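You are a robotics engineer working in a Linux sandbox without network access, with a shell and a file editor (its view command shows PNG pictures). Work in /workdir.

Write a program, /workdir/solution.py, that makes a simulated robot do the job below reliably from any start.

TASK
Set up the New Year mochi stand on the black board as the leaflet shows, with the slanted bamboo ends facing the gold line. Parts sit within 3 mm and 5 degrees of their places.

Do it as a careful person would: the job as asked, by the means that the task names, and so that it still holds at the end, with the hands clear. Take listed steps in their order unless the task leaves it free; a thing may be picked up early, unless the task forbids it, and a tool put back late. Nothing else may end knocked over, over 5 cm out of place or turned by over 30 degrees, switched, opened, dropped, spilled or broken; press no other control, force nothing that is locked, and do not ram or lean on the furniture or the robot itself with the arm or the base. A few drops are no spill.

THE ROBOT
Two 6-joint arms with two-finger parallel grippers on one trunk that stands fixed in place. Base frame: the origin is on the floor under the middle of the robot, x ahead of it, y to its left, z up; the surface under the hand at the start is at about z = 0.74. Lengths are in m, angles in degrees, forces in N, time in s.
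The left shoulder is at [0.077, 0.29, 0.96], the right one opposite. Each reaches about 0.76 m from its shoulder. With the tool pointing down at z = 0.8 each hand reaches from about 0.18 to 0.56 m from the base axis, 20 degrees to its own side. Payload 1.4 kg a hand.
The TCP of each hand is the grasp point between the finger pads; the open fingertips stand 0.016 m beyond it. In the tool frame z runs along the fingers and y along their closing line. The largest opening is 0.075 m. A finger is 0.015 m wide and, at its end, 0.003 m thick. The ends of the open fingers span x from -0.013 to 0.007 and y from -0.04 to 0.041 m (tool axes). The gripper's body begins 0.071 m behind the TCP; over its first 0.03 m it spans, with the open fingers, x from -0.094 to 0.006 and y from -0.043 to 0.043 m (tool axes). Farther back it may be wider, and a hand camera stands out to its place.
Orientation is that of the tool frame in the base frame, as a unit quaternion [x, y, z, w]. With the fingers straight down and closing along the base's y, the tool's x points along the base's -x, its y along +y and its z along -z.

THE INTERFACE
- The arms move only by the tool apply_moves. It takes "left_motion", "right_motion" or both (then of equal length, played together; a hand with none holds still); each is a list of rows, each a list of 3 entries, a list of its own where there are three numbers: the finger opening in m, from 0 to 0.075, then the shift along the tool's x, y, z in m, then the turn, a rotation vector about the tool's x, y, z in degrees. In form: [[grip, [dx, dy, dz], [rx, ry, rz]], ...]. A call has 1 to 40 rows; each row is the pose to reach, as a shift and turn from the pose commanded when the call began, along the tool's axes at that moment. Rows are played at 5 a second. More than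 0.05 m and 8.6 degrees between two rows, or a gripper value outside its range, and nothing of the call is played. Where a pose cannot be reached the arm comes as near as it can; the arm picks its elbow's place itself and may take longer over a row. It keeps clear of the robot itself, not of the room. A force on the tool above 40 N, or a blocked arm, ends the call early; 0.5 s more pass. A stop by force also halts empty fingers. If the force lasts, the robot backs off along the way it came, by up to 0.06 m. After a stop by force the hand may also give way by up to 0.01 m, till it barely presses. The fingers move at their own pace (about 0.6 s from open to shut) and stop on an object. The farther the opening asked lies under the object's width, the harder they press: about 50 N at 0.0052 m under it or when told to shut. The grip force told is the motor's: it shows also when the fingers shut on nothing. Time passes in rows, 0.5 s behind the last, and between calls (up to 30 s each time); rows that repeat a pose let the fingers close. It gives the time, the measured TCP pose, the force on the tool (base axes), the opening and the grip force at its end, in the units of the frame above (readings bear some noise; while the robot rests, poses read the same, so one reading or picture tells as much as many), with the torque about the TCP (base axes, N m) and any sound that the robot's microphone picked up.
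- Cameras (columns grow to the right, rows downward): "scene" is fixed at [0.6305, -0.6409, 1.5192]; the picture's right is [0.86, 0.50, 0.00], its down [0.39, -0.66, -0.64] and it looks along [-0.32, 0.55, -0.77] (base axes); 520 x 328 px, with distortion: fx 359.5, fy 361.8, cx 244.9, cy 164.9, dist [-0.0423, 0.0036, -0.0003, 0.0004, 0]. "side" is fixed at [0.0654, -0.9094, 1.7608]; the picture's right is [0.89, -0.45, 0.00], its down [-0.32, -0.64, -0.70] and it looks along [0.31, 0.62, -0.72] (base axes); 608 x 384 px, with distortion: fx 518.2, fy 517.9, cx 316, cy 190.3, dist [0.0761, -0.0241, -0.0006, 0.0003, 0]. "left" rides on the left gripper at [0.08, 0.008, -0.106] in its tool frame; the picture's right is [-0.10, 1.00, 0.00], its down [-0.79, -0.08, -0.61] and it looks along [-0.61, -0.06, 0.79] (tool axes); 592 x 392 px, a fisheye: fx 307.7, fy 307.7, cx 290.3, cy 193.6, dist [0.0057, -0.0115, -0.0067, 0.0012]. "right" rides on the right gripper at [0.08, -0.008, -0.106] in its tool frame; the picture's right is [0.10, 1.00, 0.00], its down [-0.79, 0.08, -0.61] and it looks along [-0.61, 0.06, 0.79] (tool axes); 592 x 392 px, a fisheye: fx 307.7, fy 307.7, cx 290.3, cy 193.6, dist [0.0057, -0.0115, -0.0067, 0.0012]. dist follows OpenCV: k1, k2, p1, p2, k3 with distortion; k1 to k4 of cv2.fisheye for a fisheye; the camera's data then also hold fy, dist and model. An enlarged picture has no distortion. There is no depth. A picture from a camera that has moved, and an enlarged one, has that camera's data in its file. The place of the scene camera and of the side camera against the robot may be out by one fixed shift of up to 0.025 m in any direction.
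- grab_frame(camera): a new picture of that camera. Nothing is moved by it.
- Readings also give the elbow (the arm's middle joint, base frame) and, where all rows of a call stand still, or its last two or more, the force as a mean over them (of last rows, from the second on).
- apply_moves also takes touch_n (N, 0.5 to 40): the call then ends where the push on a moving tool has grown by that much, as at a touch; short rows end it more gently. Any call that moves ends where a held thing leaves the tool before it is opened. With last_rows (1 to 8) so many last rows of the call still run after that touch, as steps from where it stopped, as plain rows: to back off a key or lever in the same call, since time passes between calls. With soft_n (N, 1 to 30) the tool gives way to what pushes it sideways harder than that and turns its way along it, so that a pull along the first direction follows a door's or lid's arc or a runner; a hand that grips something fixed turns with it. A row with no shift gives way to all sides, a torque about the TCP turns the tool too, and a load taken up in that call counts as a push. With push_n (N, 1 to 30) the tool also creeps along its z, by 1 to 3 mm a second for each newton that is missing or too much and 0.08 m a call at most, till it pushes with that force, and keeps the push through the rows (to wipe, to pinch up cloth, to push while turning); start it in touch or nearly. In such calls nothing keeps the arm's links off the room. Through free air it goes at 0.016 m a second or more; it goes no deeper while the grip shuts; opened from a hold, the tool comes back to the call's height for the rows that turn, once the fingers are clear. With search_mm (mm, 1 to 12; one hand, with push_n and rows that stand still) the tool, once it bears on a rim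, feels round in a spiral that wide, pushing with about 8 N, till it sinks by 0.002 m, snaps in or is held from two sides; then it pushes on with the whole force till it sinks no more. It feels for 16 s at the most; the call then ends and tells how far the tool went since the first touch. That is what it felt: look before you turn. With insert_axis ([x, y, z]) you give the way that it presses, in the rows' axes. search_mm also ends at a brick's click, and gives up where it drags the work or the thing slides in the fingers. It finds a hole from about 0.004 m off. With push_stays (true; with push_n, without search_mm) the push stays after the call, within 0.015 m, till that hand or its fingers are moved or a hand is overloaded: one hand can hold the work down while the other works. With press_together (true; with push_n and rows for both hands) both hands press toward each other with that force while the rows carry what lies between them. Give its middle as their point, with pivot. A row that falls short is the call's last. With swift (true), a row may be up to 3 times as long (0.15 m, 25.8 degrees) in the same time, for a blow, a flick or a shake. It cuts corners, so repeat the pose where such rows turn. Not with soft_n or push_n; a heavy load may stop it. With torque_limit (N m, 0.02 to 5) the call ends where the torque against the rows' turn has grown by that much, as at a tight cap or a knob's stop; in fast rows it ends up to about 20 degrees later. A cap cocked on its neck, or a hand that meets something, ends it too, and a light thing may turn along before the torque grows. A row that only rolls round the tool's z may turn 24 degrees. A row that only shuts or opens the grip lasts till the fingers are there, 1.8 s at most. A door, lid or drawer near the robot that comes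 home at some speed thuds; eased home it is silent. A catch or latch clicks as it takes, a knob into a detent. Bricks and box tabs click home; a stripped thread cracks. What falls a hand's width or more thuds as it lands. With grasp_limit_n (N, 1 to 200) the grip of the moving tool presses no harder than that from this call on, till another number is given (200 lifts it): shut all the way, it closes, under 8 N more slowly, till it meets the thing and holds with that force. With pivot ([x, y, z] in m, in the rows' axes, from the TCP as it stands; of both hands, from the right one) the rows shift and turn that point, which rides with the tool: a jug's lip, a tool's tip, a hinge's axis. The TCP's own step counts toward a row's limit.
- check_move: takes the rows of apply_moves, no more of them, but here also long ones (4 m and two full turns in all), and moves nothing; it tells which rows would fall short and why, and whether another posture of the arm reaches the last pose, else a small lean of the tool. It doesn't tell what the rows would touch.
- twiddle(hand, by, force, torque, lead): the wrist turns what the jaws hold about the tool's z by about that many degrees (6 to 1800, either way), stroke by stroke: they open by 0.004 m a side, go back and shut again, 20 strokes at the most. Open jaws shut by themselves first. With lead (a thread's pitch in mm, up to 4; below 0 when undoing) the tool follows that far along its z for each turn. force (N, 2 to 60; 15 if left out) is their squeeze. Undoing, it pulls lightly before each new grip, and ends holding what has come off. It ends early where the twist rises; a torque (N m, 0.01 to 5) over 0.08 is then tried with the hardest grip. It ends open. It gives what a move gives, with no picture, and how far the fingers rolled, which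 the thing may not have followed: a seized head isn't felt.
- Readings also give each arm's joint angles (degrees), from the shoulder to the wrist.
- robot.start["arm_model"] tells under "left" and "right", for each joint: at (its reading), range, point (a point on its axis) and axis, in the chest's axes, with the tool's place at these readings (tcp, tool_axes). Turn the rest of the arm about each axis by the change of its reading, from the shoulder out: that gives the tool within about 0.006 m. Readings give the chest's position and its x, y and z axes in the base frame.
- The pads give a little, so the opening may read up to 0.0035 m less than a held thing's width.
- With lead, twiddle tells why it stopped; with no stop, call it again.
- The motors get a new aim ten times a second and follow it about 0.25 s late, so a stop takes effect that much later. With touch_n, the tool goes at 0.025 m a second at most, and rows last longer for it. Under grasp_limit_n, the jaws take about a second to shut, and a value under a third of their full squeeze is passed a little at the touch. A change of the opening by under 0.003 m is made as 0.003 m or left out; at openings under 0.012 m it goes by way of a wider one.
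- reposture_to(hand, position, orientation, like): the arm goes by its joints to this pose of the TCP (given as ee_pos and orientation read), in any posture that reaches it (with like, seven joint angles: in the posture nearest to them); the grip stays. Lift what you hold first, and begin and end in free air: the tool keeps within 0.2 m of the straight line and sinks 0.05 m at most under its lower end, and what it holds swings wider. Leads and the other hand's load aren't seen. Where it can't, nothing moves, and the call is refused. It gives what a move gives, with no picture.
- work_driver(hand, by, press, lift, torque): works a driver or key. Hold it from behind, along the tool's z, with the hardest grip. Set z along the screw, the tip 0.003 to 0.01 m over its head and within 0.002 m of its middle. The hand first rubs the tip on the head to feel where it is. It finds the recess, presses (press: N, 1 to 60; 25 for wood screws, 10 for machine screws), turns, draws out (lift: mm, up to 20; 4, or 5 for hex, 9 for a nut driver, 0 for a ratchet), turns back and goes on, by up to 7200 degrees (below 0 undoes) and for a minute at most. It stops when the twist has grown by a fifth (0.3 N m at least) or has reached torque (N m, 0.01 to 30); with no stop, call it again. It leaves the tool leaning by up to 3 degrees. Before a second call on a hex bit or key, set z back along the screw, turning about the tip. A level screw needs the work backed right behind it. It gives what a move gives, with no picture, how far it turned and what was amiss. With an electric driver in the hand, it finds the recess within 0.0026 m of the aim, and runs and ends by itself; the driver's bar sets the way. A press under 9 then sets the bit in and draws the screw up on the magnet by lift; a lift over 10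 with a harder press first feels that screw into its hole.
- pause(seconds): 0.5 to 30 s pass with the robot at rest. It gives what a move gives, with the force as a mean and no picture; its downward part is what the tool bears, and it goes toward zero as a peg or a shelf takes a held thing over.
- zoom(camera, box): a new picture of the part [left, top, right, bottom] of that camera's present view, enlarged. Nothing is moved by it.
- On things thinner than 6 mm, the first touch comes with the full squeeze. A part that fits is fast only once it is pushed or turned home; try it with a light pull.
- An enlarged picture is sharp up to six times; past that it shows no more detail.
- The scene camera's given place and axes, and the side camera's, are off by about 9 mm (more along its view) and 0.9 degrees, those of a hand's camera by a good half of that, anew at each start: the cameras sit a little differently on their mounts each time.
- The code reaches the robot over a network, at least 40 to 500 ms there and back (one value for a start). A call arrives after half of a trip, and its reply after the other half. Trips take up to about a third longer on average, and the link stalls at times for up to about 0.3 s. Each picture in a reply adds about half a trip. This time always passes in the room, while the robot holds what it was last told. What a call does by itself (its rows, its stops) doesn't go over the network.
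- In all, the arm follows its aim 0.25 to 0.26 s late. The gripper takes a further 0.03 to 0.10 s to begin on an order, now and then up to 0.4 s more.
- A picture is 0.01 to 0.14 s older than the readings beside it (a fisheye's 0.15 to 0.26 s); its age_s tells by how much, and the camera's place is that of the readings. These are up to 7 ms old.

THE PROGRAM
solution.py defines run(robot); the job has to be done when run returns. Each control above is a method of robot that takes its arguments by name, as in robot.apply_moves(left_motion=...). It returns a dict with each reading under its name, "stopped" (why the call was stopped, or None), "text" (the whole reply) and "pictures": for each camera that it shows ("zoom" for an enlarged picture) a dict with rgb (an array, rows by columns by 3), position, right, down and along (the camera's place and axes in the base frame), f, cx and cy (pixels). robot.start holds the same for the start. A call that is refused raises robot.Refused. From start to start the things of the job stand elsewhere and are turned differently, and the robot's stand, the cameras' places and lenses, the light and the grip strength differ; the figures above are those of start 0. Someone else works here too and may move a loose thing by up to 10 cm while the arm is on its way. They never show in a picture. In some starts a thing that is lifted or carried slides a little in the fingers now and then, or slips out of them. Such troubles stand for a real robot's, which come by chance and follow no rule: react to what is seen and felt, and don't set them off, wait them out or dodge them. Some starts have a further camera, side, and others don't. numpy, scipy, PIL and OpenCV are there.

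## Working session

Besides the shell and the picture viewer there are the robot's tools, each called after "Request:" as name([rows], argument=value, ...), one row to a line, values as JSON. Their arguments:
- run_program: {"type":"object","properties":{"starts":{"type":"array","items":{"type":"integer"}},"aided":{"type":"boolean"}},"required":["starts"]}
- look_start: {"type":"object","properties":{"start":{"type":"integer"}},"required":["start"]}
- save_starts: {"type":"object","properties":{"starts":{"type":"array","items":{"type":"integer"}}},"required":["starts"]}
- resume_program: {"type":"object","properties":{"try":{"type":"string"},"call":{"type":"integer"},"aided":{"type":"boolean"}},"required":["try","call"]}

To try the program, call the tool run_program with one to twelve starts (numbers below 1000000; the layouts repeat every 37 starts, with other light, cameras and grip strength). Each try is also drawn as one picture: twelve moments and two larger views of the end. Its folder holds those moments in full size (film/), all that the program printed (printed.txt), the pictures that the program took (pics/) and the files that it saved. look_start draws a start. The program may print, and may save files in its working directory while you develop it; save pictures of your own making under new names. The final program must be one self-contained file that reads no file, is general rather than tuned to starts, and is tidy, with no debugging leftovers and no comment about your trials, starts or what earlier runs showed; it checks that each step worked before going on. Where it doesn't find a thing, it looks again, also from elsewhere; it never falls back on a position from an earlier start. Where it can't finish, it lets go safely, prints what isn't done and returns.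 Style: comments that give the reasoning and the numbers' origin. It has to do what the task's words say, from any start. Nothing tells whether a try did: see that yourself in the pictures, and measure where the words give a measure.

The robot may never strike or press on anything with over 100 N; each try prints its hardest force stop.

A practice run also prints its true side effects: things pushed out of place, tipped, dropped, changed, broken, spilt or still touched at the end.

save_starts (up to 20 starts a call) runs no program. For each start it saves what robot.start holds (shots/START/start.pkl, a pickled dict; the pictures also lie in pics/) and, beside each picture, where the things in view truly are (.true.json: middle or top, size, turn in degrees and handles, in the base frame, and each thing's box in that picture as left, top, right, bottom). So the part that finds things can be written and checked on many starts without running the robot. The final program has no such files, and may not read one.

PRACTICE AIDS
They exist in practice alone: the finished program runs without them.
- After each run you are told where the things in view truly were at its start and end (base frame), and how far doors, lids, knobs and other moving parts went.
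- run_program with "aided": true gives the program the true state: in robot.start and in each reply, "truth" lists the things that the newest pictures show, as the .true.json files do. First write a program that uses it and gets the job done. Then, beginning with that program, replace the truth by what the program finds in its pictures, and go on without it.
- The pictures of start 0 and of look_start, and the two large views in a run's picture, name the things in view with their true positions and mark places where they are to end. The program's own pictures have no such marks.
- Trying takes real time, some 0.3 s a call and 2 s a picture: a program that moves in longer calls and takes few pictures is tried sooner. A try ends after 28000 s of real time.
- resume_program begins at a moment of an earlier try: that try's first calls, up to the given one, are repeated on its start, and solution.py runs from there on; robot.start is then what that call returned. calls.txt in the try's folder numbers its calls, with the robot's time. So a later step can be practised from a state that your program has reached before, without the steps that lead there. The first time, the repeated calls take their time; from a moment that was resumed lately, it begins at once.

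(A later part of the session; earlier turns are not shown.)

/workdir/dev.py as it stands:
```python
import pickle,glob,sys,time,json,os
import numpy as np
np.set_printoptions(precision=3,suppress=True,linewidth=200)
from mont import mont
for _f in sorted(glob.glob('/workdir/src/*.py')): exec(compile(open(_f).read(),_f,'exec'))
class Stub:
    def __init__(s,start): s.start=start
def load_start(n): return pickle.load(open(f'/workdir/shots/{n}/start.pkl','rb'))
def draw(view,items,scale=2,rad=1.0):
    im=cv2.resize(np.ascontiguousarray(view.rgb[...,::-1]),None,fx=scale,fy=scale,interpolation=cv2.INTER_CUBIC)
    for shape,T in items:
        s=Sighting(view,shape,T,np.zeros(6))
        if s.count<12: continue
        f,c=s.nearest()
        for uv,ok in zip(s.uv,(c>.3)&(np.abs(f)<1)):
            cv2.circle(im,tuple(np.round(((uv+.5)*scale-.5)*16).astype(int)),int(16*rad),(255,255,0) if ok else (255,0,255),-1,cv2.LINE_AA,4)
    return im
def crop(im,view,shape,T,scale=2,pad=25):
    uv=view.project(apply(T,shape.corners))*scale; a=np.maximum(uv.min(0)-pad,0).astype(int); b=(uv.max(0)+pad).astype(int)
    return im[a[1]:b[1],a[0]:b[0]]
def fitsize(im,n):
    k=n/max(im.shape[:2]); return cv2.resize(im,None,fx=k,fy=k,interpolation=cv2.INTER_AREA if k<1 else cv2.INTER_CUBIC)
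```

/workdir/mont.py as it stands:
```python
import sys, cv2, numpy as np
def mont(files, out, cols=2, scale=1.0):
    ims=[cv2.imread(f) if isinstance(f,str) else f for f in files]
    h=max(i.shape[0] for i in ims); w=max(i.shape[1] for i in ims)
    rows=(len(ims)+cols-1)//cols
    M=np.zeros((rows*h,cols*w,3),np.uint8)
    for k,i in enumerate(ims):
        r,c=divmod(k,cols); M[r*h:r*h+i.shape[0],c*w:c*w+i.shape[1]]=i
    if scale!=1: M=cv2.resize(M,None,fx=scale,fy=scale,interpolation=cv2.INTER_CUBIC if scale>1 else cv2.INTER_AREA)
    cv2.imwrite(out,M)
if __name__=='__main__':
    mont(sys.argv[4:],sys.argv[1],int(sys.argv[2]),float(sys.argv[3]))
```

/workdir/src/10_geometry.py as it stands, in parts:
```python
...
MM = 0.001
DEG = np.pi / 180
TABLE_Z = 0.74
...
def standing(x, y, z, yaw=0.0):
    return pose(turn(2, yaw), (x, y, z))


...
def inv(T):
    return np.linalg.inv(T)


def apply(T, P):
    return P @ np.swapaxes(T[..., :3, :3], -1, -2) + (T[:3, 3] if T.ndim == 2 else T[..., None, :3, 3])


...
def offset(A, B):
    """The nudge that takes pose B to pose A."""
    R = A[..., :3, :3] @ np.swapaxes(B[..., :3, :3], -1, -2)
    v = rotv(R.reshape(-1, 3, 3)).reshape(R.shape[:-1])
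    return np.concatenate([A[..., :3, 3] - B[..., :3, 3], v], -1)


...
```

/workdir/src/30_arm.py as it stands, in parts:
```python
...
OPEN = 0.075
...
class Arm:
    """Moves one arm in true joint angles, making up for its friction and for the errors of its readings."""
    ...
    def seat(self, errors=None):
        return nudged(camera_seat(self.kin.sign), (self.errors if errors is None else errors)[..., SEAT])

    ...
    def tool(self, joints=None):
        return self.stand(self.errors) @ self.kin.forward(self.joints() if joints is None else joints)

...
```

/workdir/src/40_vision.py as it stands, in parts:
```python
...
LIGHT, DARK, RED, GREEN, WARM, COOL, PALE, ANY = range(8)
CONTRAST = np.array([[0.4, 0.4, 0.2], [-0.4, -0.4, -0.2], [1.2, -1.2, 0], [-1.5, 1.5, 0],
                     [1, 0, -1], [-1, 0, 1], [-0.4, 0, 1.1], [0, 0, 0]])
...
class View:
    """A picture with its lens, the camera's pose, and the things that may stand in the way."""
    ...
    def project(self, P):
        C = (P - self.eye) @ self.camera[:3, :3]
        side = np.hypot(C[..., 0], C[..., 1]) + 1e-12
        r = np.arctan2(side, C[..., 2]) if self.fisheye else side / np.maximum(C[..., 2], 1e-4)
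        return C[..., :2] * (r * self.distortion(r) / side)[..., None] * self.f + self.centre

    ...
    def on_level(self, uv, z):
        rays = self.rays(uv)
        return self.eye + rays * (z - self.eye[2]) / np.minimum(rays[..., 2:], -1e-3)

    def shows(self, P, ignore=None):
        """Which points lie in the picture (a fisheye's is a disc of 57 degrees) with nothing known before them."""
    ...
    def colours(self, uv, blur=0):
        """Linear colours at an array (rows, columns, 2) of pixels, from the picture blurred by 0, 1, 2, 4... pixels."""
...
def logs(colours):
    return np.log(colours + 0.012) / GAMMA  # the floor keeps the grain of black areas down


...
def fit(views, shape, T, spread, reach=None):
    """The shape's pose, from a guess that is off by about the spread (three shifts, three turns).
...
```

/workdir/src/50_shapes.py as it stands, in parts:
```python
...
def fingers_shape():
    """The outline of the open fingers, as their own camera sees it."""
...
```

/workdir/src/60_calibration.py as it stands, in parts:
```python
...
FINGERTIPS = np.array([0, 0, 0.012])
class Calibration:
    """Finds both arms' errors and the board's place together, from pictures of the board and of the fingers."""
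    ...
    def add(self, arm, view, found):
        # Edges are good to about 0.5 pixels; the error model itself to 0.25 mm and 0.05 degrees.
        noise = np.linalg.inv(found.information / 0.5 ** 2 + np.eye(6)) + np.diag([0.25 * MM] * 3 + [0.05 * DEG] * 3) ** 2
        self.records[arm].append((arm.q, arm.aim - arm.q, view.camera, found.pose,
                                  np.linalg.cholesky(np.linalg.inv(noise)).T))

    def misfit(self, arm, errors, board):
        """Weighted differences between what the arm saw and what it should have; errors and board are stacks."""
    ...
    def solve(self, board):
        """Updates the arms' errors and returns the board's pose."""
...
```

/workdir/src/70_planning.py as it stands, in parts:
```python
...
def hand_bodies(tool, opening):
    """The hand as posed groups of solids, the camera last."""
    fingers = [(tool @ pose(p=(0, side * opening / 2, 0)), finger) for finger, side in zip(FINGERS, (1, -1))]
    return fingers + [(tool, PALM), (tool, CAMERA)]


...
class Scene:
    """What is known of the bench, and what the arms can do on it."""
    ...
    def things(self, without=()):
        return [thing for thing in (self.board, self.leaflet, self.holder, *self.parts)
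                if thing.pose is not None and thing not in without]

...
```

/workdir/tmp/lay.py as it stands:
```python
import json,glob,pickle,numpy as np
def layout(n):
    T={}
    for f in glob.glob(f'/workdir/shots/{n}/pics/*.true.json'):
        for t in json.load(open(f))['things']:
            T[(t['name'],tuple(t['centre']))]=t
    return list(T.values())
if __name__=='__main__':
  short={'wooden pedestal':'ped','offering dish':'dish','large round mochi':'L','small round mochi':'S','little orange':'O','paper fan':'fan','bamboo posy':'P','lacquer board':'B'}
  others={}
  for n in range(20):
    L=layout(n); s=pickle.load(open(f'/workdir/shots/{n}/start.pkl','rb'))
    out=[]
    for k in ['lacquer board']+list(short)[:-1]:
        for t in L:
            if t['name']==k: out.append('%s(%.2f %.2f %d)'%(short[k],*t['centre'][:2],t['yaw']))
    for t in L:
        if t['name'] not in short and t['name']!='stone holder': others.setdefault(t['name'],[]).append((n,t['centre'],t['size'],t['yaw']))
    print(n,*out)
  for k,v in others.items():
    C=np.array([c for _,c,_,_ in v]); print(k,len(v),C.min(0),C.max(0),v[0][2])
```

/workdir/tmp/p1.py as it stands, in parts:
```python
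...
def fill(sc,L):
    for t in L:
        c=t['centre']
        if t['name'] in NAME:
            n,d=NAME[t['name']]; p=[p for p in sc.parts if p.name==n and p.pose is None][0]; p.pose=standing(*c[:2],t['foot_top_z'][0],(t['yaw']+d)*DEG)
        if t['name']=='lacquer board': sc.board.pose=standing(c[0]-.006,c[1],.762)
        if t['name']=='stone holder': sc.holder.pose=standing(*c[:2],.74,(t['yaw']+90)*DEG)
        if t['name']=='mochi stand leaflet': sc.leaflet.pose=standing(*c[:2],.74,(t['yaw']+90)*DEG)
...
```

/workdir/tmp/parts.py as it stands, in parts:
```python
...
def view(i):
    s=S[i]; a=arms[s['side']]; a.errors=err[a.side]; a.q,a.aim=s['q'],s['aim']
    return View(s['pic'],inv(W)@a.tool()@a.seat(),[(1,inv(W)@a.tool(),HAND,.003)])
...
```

View /workdir/tmp/s1.png

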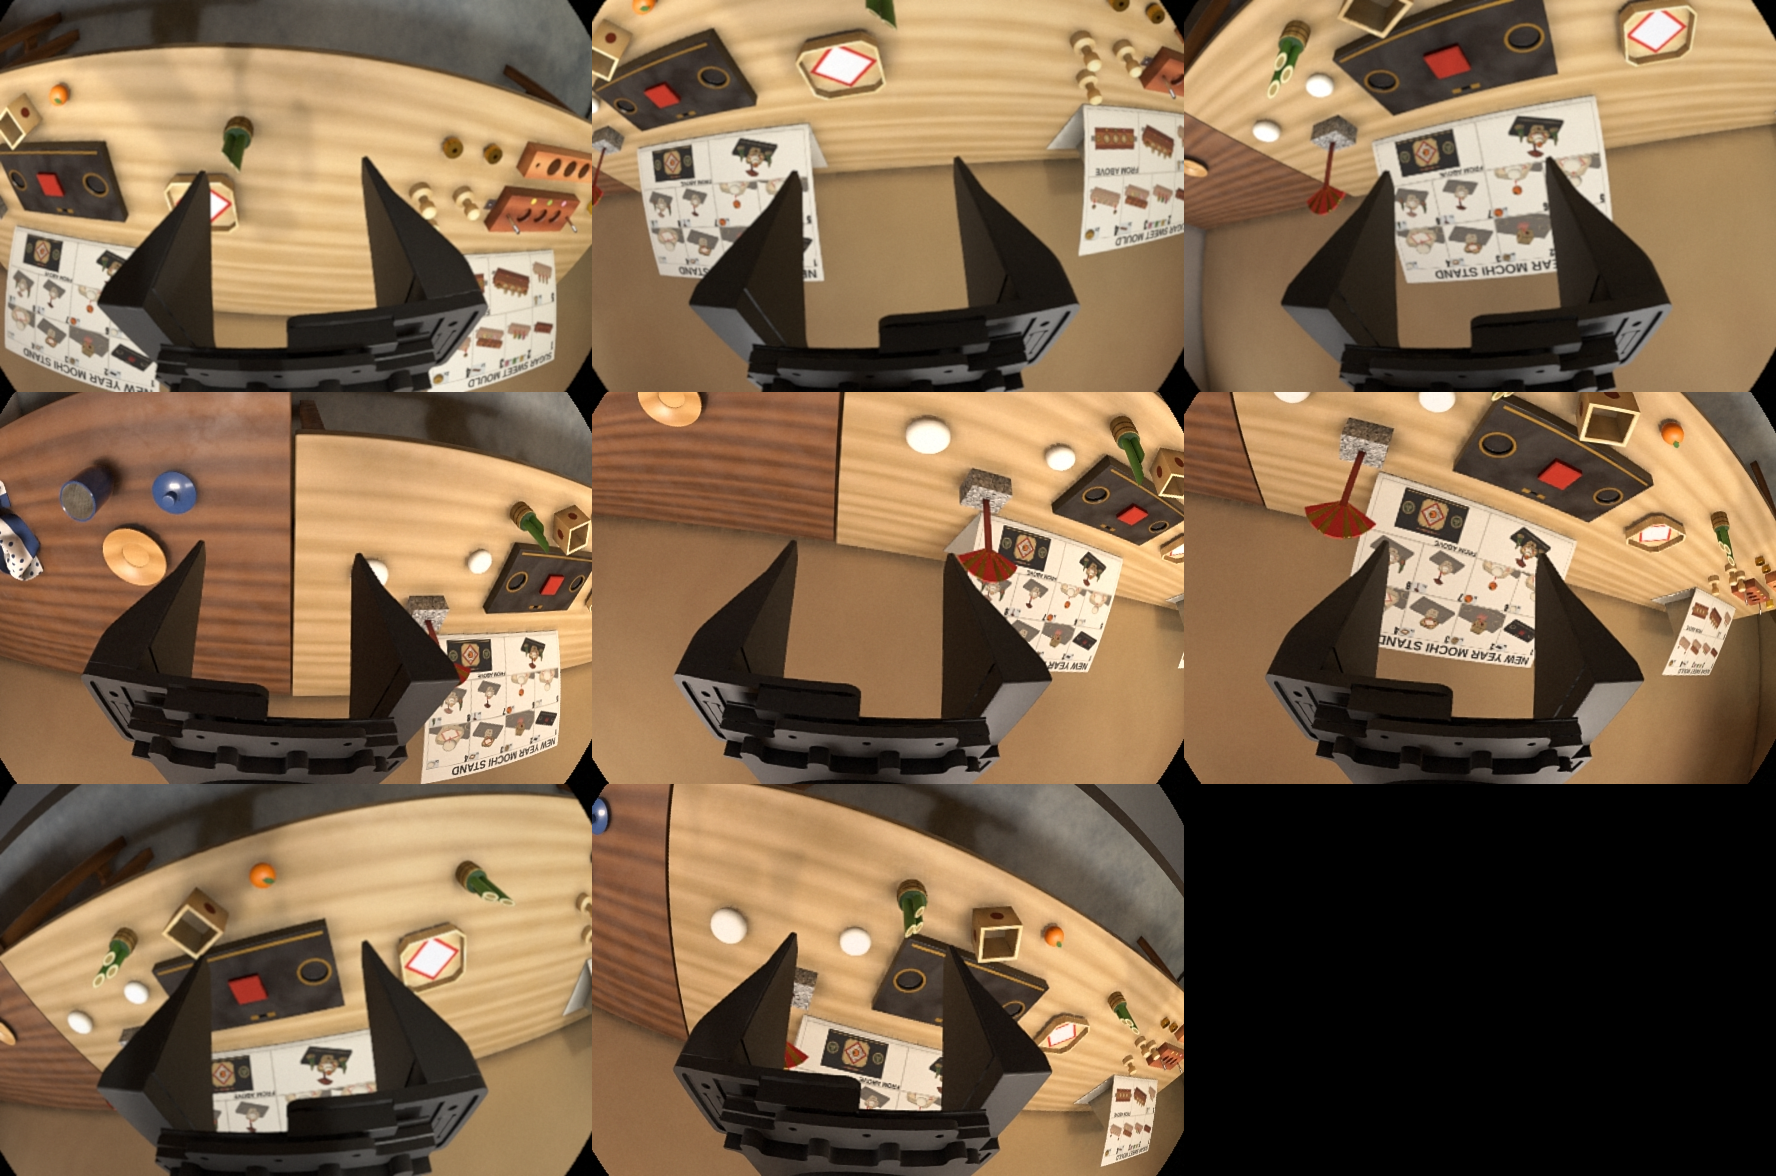

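```bash
mkdir -p /workdir/bak; cd /workdir; cp -r src bak/src_ctx3; cat > tmp/d1.py <<'E'
import sys; sys.path.insert(0,'tmp')
from dev import *
from p1 import fill
def load(n):
    S,st=pickle.load(open(f'runs/009_start{n}/shots.pkl','rb'))
    stub=Stub(st); arms=[Arm(stub,s) for s in('left','right')]; sc=Scene(arms); fill(sc,st['truth']); return S,st,arms,sc
def mkview(arm,s):
    arm.q,arm.aim=s['q'],s['aim']; T=arm.tool()
    return View(s['pic'],T@arm.seat(),[('hand',B,sol,6*MM) for B,sol in hand_bodies(T,OPEN)[:3]])
def table(view):
    P=np.array([(x,y,TABLE_Z) for x in np.arange(.3,.62,.02) for y in np.arange(-.5,.5,.02)]); P=P[view.shows(P)]
    return np.median(logs(view.colours(view.project(P)[None],2))[0],0)
if __name__=='__main__':
  for n in map(int,sys.argv[1:]):
    S,st,arms,sc=load(n); cal=Calibration(arms); out=[]
    for s in S:
        arm=arms[s['side']=='right']; v=mkview(arm,s); t0=time.time()
        m=((logs(v.blurred[0])-table(v))@CONTRAST[RED]>.55).astype(np.uint8)
        k,lab,stats,cen=cv2.connectedComponentsWithStats(m); P=v.on_level(cen,.77); area=stats[:,4]*(np.linalg.norm(P-v.eye,axis=1)/v.f[0])**2/MM**2
        best=None; c=0
        for p,a in zip(P,area):
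            if 600<a<3500 and .3<p[0]<.75 and abs(p[1])<.3:
                c+=1; f=fit([v],sc.board.shape,standing(*p[:2],.762),[8*MM]*3+[3*DEG]*3)
                if best is None or f.quality>best.quality: best=f
        out.append('%d:%.2f/%d'%(c,best.quality,best.count) if best else '-')
        if best and best.quality>.55: cal.add(arm,v,best)
    B=cal.solve(sc.board.pose); print(n,*out,offset(B,sc.board.pose)[[0,1,5]]/[MM,MM,DEG],[round(float(np.sqrt(np.mean(cal.misfit(a,a.errors[None],B[None])**2))),2) for a in arms])
    pickle.dump(([a.errors for a in arms],B),open(f'tmp/cal{n}.pkl','wb'))
E
time python3 tmp/d1.py 1 3 4 5 6 7 8 11 13 14 16 19
```

```text
1 1:0.89/535 1:0.92/548 1:0.94/581 1:0.91/348 1:0.89/526 1:0.91/525 1:0.96/566 - [-0.263  0.189  0.335] [0.34, 0.63]
3 1:0.88/310 1:0.94/295 1:0.90/455 1:0.95/406 1:0.93/437 1:0.96/372 1:0.95/520 - [-2.375 -3.068 -0.772] [0.63, 0.47]
4 - 1:0.91/252 1:0.92/535 1:0.90/362 1:0.92/545 1:0.38/554 1:0.50/534 1:0.70/385 [-2.049 -8.785 -1.896] [0.77, 0.9]
5 1:0.82/312 1:0.82/451 1:0.92/566 - 1:0.89/540 1:0.94/566 1:0.98/618 1:0.99/369 [-9.666  7.987  0.901] [1.45, 0.66]
6 1:0.95/473 2:0.96/506 1:0.96/531 1:0.93/436 1:0.89/384 1:0.91/433 1:0.95/566 1:0.98/252 [ 7.637 -6.647 -0.483] [0.46, 0.85]
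7 1:0.93/307 1:0.96/284 1:0.97/514 1:0.95/405 1:0.91/542 1:0.94/481 1:0.95/510 1:0.95/395 [-4.514 -9.608 -1.469] [0.52, 0.62]
8 - - 1:0.92/525 2:0.89/410 1:0.93/551 1:0.95/445 1:0.99/382 1:0.97/445 [-2.393 -4.799 -0.822] [0.69, 0.67]
11 1:0.92/439 2:0.92/506 1:0.93/543 1:0.95/313 1:0.82/487 1:0.82/499 1:0.87/563 - [4.789 7.154 0.338] [0.5, 0.46]
13 1:0.80/327 1:0.88/311 1:0.89/531 2:0.92/380 1:0.95/540 1:0.95/455 1:0.95/440 1:0.96/431 [0.187 8.376 0.521] [0.47, 0.52]
14 2:0.94/309 1:0.97/298 1:0.99/559 2:0.96/334 1:0.92/552 1:0.96/491 1:0.96/463 1:0.95/389 [-10.708   6.803   1.253] [0.78, 0.67]
16 1:0.92/263 1:0.97/255 1:0.91/504 1:0.93/415 1:0.95/498 1:0.95/406 1:0.97/465 1:0.97/420 [ 0.381 -5.639 -0.975] [0.59, 0.4]
19 1:0.92/560 1:0.97/493 1:1.00/410 1:0.93/389 1:0.86/245 2:0.88/232 1:0.95/564 2:0.90/343 [ 2.667 -5.745 -0.713] [0.42, 0.73]
real	0m10.006s
user	0m17.906s
sys	0m1.148s
```

```bash
cd /workdir; cat > tmp/d2.py <<'E'
from d1 import *
FS=fingers_shape()
for n in map(int,sys.argv[1:]):
    S,st,arms,sc=load(n); cal=Calibration(arms); out=[]
    for arm in arms:
        V=[View(s['pic'],arm.seat()) for s in S if s['side']==arm.side]
        f=fit(V,FS,np.eye(4),[5*MM]*3+[.5*DEG]*3); cal.tips[arm]=apply(inv(arm.seat())@f.pose,FINGERTIPS); out.append('%.2f'%f.quality)
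    for s in S:
        arm=arms[s['side']=='right']; v=mkview(arm,s); t0=time.time()
        m=((logs(v.blurred[0])-table(v))@CONTRAST[RED]>.55).astype(np.uint8)
        k,lab,stats,cen=cv2.connectedComponentsWithStats(m); P=v.on_level(cen,.77); area=stats[:,4]*(np.linalg.norm(P-v.eye,axis=1)/v.f[0])**2/MM**2
        best=None
        for p,a in zip(P,area):
            if 600<a<3500 and .3<p[0]<.75 and abs(p[1])<.3:
                f=fit([v],sc.board.shape,standing(*p[:2],.762),[8*MM]*3+[3*DEG]*3)
                if best is None or f.quality>best.quality: best=f
        if best and best.quality>.75: cal.add(arm,v,best)
    B=cal.solve(sc.board.pose); cal.records={a:[] for a in arms}
    for s in S:
        arm=arms[s['side']=='right']; v=mkview(arm,s); f=fit([v],sc.board.shape,B,[3*MM]*3+[1*DEG]*3); out.append('%.2f'%f.quality)
        if f.quality>.75 and f.count>150: cal.add(arm,v,f)
    B=cal.solve(B)
    print(n,*out,offset(B,sc.board.pose)[[0,1,5]]/[MM,MM,DEG],[round(float(np.sqrt(np.mean(cal.misfit(a,a.errors[None],B[None])**2))),2) for a in arms])
    pickle.dump(([a.errors for a in arms],B),open(f'tmp/cal{n}.pkl','wb'))
E
time python3 tmp/d2.py 1 3 4 5 6 7 8 11 13 14 16 19
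```

```text
1 0.93 0.96 0.88 0.92 0.94 0.91 0.89 0.92 0.96 0.99 [-0.447  0.86   0.384] [0.43, 0.56]
3 0.93 0.95 0.88 0.93 0.88 0.95 0.94 0.96 0.95 0.97 [-2.315 -3.848 -0.734] [0.61, 0.55]
4 0.94 0.94 0.85 0.90 0.91 0.90 0.92 0.53 0.45 0.96 [ -8.619 -20.054  -2.423] [0.77, 0.84]
5 0.92 0.96 0.83 0.85 0.92 0.98 0.88 0.95 0.99 0.97 [-7.496  5.642  0.618] [0.77, 0.68]
6 0.95 0.97 0.95 0.96 0.96 0.92 0.88 0.91 0.94 0.94 [ 7.889 -7.252 -0.623] [0.55, 0.53]
7 0.90 0.93 0.93 0.97 0.97 0.97 0.91 0.94 0.95 0.95 [ -4.469 -10.279  -1.506] [0.49, 0.63]
8 0.94 0.94 0.96 0.96 0.92 0.90 0.93 0.96 0.99 0.94 [-2.051 -6.107 -0.873] [0.69, 0.71]
11 0.93 0.97 0.92 0.93 0.93 0.95 0.81 0.84 0.87 0.95 [4.583 4.217 0.177] [0.41, 0.53]
13 0.94 0.98 0.86 0.88 0.89 0.90 0.95 0.95 0.96 0.97 [-0.439  4.412  0.439] [0.52, 0.49]
14 0.91 0.97 0.94 0.98 0.99 0.96 0.91 0.96 0.96 0.95 [-10.082   4.739   1.044] [0.71, 0.66]
16 0.93 0.90 0.93 0.96 0.91 0.94 0.95 0.95 0.96 0.96 [ 0.644 -7.056 -0.98 ] [0.55, 0.48]
19 0.95 0.94 0.92 0.97 1.00 0.96 0.88 0.89 0.94 0.88 [ 2.657 -5.238 -0.698] [0.48, 0.44]
real	0m12.391s
user	0m22.006s
sys	0m1.048s
```

```bash
cd /workdir; cat > tmp/d3.py <<'E'
from d1 import *
def ready(n):
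    S,st,arms,sc=load(n); E,B=pickle.load(open(f'tmp/cal{n}.pkl','rb')); G=B@inv(sc.board.pose)
    for a,e in zip(arms,E): a.errors=e
    for t in sc.things(): t.pose=G@t.pose
    return S,arms,sc
if __name__=='__main__':
  D={}
  for n in (1,3,4,5,6,7,8,11,13,14,16,19):
    S,arms,sc=ready(n)
    for s in S:
        v=mkview(arms[s['side']=='right'],s); tb=table(v); L=logs(v.blurred[0])-tb
        spots={'pedestal':[(0,0,48)],'dish':[(0,0,12)],'large mochi':[(0,0,12)],'small mochi':[(0,0,10)],'orange':[(0,0,10)],'fan':[(0,0,135)],'posy':[(0,0,42)],'board':[(0,0,10)],'fan holder':[(0,0,17)]}
        for t in sc.things():
            if t.name in spots:
                P=apply(t.pose,MM*np.array(spots[t.name]))
                if v.shows(P)[0]: uv=v.project(P)[0].round().astype(int); D.setdefault(t.name,[]).append(L[uv[1],uv[0]])
        P=np.array([(x,y,TABLE_Z) for x in np.arange(.3,.62,.03) for y in np.arange(-.5,.5,.03)]); P=P[v.shows(P)]; uv=v.project(P).round().astype(int); D.setdefault('table',[]).extend(L[uv[:,1],uv[:,0]])
  for k,v in D.items():
    v=np.array(v); print(k,len(v),np.median(v,0))
    for nm,kind in(('DARK',DARK),('RED',RED),('GREEN',GREEN),('WARM',WARM),('PALE',PALE)): print('   ',nm,np.percentile(v@CONTRAST[kind],[5,15,50,85,95]))
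E
python3 tmp/d3.py; python3 - <<'E'
import pickle,cv2,numpy as np
S,st=pickle.load(open(f'runs/009_start4/shots.pkl','rb'))
cv2.imwrite('tmp/s.png',np.hstack([S[i]['pic']['rgb'][...,::-1] for i in (5,6)]))
E
```

```text
board 75 [-0.004 -0.952 -0.876]
    DARK [0.351 0.488 0.556 0.659 0.689]
    RED [1.038 1.075 1.123 1.164 1.197]
    GREEN [-1.496 -1.455 -1.404 -1.344 -1.297]
    WARM [0.785 0.806 0.866 0.921 0.946]
    PALE [-1.082 -1.054 -0.955 -0.873 -0.802]
pedestal 52 [-0.738 -0.826 -0.939]
    DARK [0.402 0.592 0.803 0.998 1.06 ]
    RED [-0.022  0.01   0.11   0.165  0.185]
    GREEN [-0.231 -0.207 -0.138 -0.013  0.027]
    WARM [-0.105  0.065  0.221  0.335  0.36 ]
    PALE [-0.988 -0.939 -0.749 -0.44  -0.311]
orange 45 [ 0.15  -0.109 -0.514]
    DARK [-0.12  -0.032  0.081  0.288  0.347]
    RED [0.136 0.215 0.373 0.495 0.524]
    GREEN [-0.655 -0.619 -0.466 -0.268 -0.17 ]
    WARM [0.275 0.366 0.72  1.054 1.175]
    PALE [-1.221 -1.101 -0.632 -0.284 -0.205]
posy 99 [-1.12  -0.689 -1.19 ]
    DARK [0.169 0.823 0.97  1.164 1.293]
    RED [-0.664 -0.605 -0.491 -0.347 -0.218]
    GREEN [0.273 0.433 0.614 0.757 0.83 ]
    WARM [-0.084 -0.01   0.059  0.124  0.175]
    PALE [-1.075 -1.029 -0.867 -0.748 -0.107]
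table 21168 [ 0.007  0.003 -0.003]
    DARK [-0.251 -0.166 -0.003  0.901  1.142]
    RED [-0.155 -0.082 -0.005  0.036  0.164]
    GREEN [-0.205 -0.045  0.006  0.102  0.194]
    WARM [-0.352 -0.258 -0.017  0.067  0.257]
    PALE [-0.835 -0.5   -0.008  0.165  0.307]
fan holder 50 [-0.208 -0.075  0.197]
    DARK [-0.141 -0.075  0.075  0.254  0.451]
    RED [-0.202 -0.182 -0.168 -0.138 -0.095]
    GREEN [0.119 0.172 0.21  0.228 0.253]
    WARM [-0.456 -0.438 -0.413 -0.353 -0.284]
    PALE [-0.069  0.145  0.305  0.422  0.476]
dish 58 [0.207 0.425 0.804]
    DARK [-0.536 -0.499 -0.406 -0.323 -0.296]
    RED [-0.325 -0.298 -0.252 -0.216 -0.201]
    GREEN [0.251 0.269 0.315 0.372 0.406]
    WARM [-0.714 -0.652 -0.596 -0.514 -0.473]
    PALE [0.669 0.719 0.802 0.873 0.903]
large mochi 52 [0.22  0.419 0.764]
    DARK [-0.524 -0.477 -0.407 -0.327 -0.296]
    RED [-0.299 -0.28  -0.236 -0.212 -0.199]
    GREEN [0.249 0.265 0.295 0.35  0.374]
    WARM [-0.64  -0.606 -0.546 -0.464 -0.444]
    PALE [0.629 0.671 0.76  0.825 0.848]
small mochi 46 [0.23  0.434 0.761]
    DARK [-0.497 -0.466 -0.42  -0.324 -0.31 ]
    RED [-0.329 -0.295 -0.24  -0.215 -0.2  ]
    GREEN [0.25  0.269 0.3   0.369 0.411]
    WARM [-0.638 -0.598 -0.537 -0.467 -0.446]
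    PALE [0.625 0.682 0.757 0.811 0.837]
fan 42 [-0.398 -1.426 -1.306]
    DARK [0.835 0.866 0.983 1.116 1.189]
    RED [0.774 1.041 1.28  1.328 1.366]
    GREEN [-1.707 -1.66  -1.6   -1.302 -0.968]
    WARM [0.715 0.794 0.903 0.98  1.   ]
    PALE [-1.387 -1.362 -1.283 -1.155 -1.143]
```

View /workdir/tmp/s.png

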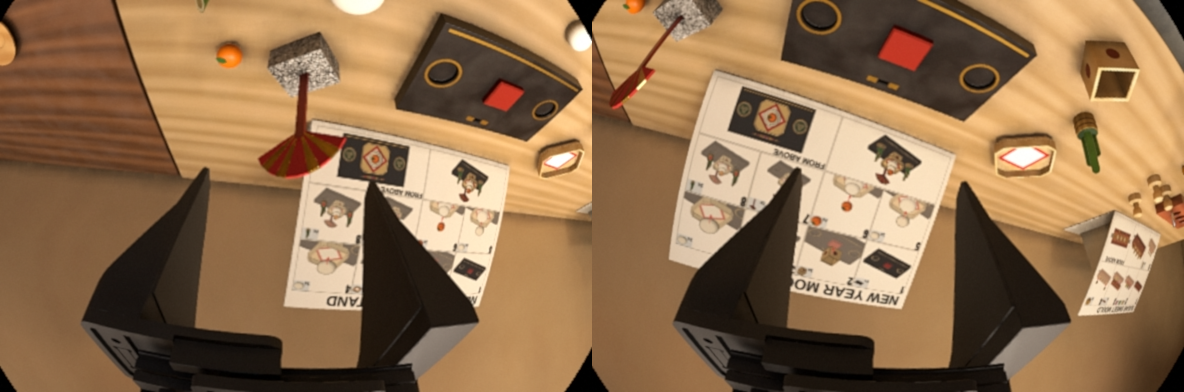

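```bash
cd /workdir; cat > tmp/d4.py <<'E'
from d1 import *
S,st,arms,sc=load(4); ims=[]
for s in S[4:]:
    arm=arms[1]; v=mkview(arm,s)
    m=((logs(v.blurred[0])-table(v))@CONTRAST[RED]>.55).astype(np.uint8)
    k,lab,stats,cen=cv2.connectedComponentsWithStats(m); P=v.on_level(cen,.77); area=stats[:,4]*(np.linalg.norm(P-v.eye,axis=1)/v.f[0])**2/MM**2
    for p,a in zip(P,area):
        if 600<a<3500 and .3<p[0]<.75 and abs(p[1])<.3:
            T0=T=standing(*p[:2],.762)
            for i in range(4):
                f=fit([v],sc.board.shape,T,[8*MM]*3+[3*DEG]*3); T=f.pose; print(p,round(f.quality,2),offset(T,T0)/([MM]*3+[DEG]*3))
            ims.append(draw(v,[(sc.board.shape,T)],1,.8))
            f=fit([v],sc.board.shape,T0,[8*MM,8*MM,15*MM]+[4*DEG]*3); print('wide',round(f.quality,2),offset(f.pose,T0)/([MM]*3+[DEG]*3))
E
python3 tmp/d4.py
```

```text
[ 0.508 -0.1    0.77 ] 0.92 [-15.361 -18.47   19.853  -0.982  -6.571  -2.062]
[ 0.508 -0.1    0.77 ] 0.92 [-16.022 -19.183  20.605  -1.101  -6.451  -2.145]
[ 0.508 -0.1    0.77 ] 0.92 [-16.039 -19.197  20.62   -1.101  -6.442  -2.148]
[ 0.508 -0.1    0.77 ] 0.92 [-16.046 -19.206  20.628  -1.103  -6.441  -2.149]
wide 0.73 [-10.966 -14.724  16.236  -0.348  -6.176  -1.264]
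[ 0.519 -0.059  0.77 ] 0.38 [-10.609  -9.588   8.231   5.729  -4.158   2.102]
[ 0.519 -0.059  0.77 ] 0.93 [-35.538 -42.438  37.338   0.931  -6.759  -1.068]
[ 0.519 -0.059  0.77 ] 0.93 [-36.142 -43.081  37.981   0.81   -6.615  -1.14 ]
[ 0.519 -0.059  0.77 ] 0.93 [-36.147 -43.081  37.987   0.806  -6.616  -1.147]
wide 0.66 [-25.322 -32.183  29.579   1.842  -6.563  -0.343]
[ 0.497 -0.053  0.77 ] 0.5 [-12.898  -2.279  19.638   6.622  -6.796   0.019]
[ 0.497 -0.053  0.77 ] 0.99 [-29.238 -11.921  34.726   5.259  -4.983  -1.31 ]
[ 0.497 -0.053  0.77 ] 0.99 [-29.339 -11.931  34.836   5.214  -4.948  -1.332]
[ 0.497 -0.053  0.77 ] 0.98 [-29.35  -11.93   34.845   5.211  -4.945  -1.341]
wide 0.98 [-29.202 -11.911  34.677   5.29   -4.918  -1.27 ]
[ 0.496 -0.067  0.77 ] 0.7 [-16.702  -8.231  26.102   5.061  -3.373  -1.553]
[ 0.496 -0.067  0.77 ] 0.95 [-21.484  -8.919  28.76    3.708  -5.14   -2.292]
[ 0.496 -0.067  0.77 ] 0.92 [-21.543  -8.924  28.84    3.676  -5.152  -2.321]
[ 0.496 -0.067  0.77 ] 0.92 [-21.551  -8.927  28.83    3.676  -5.15   -2.303]
wide 0.96 [-21.424  -8.887  28.673   3.714  -5.168  -2.273]
```

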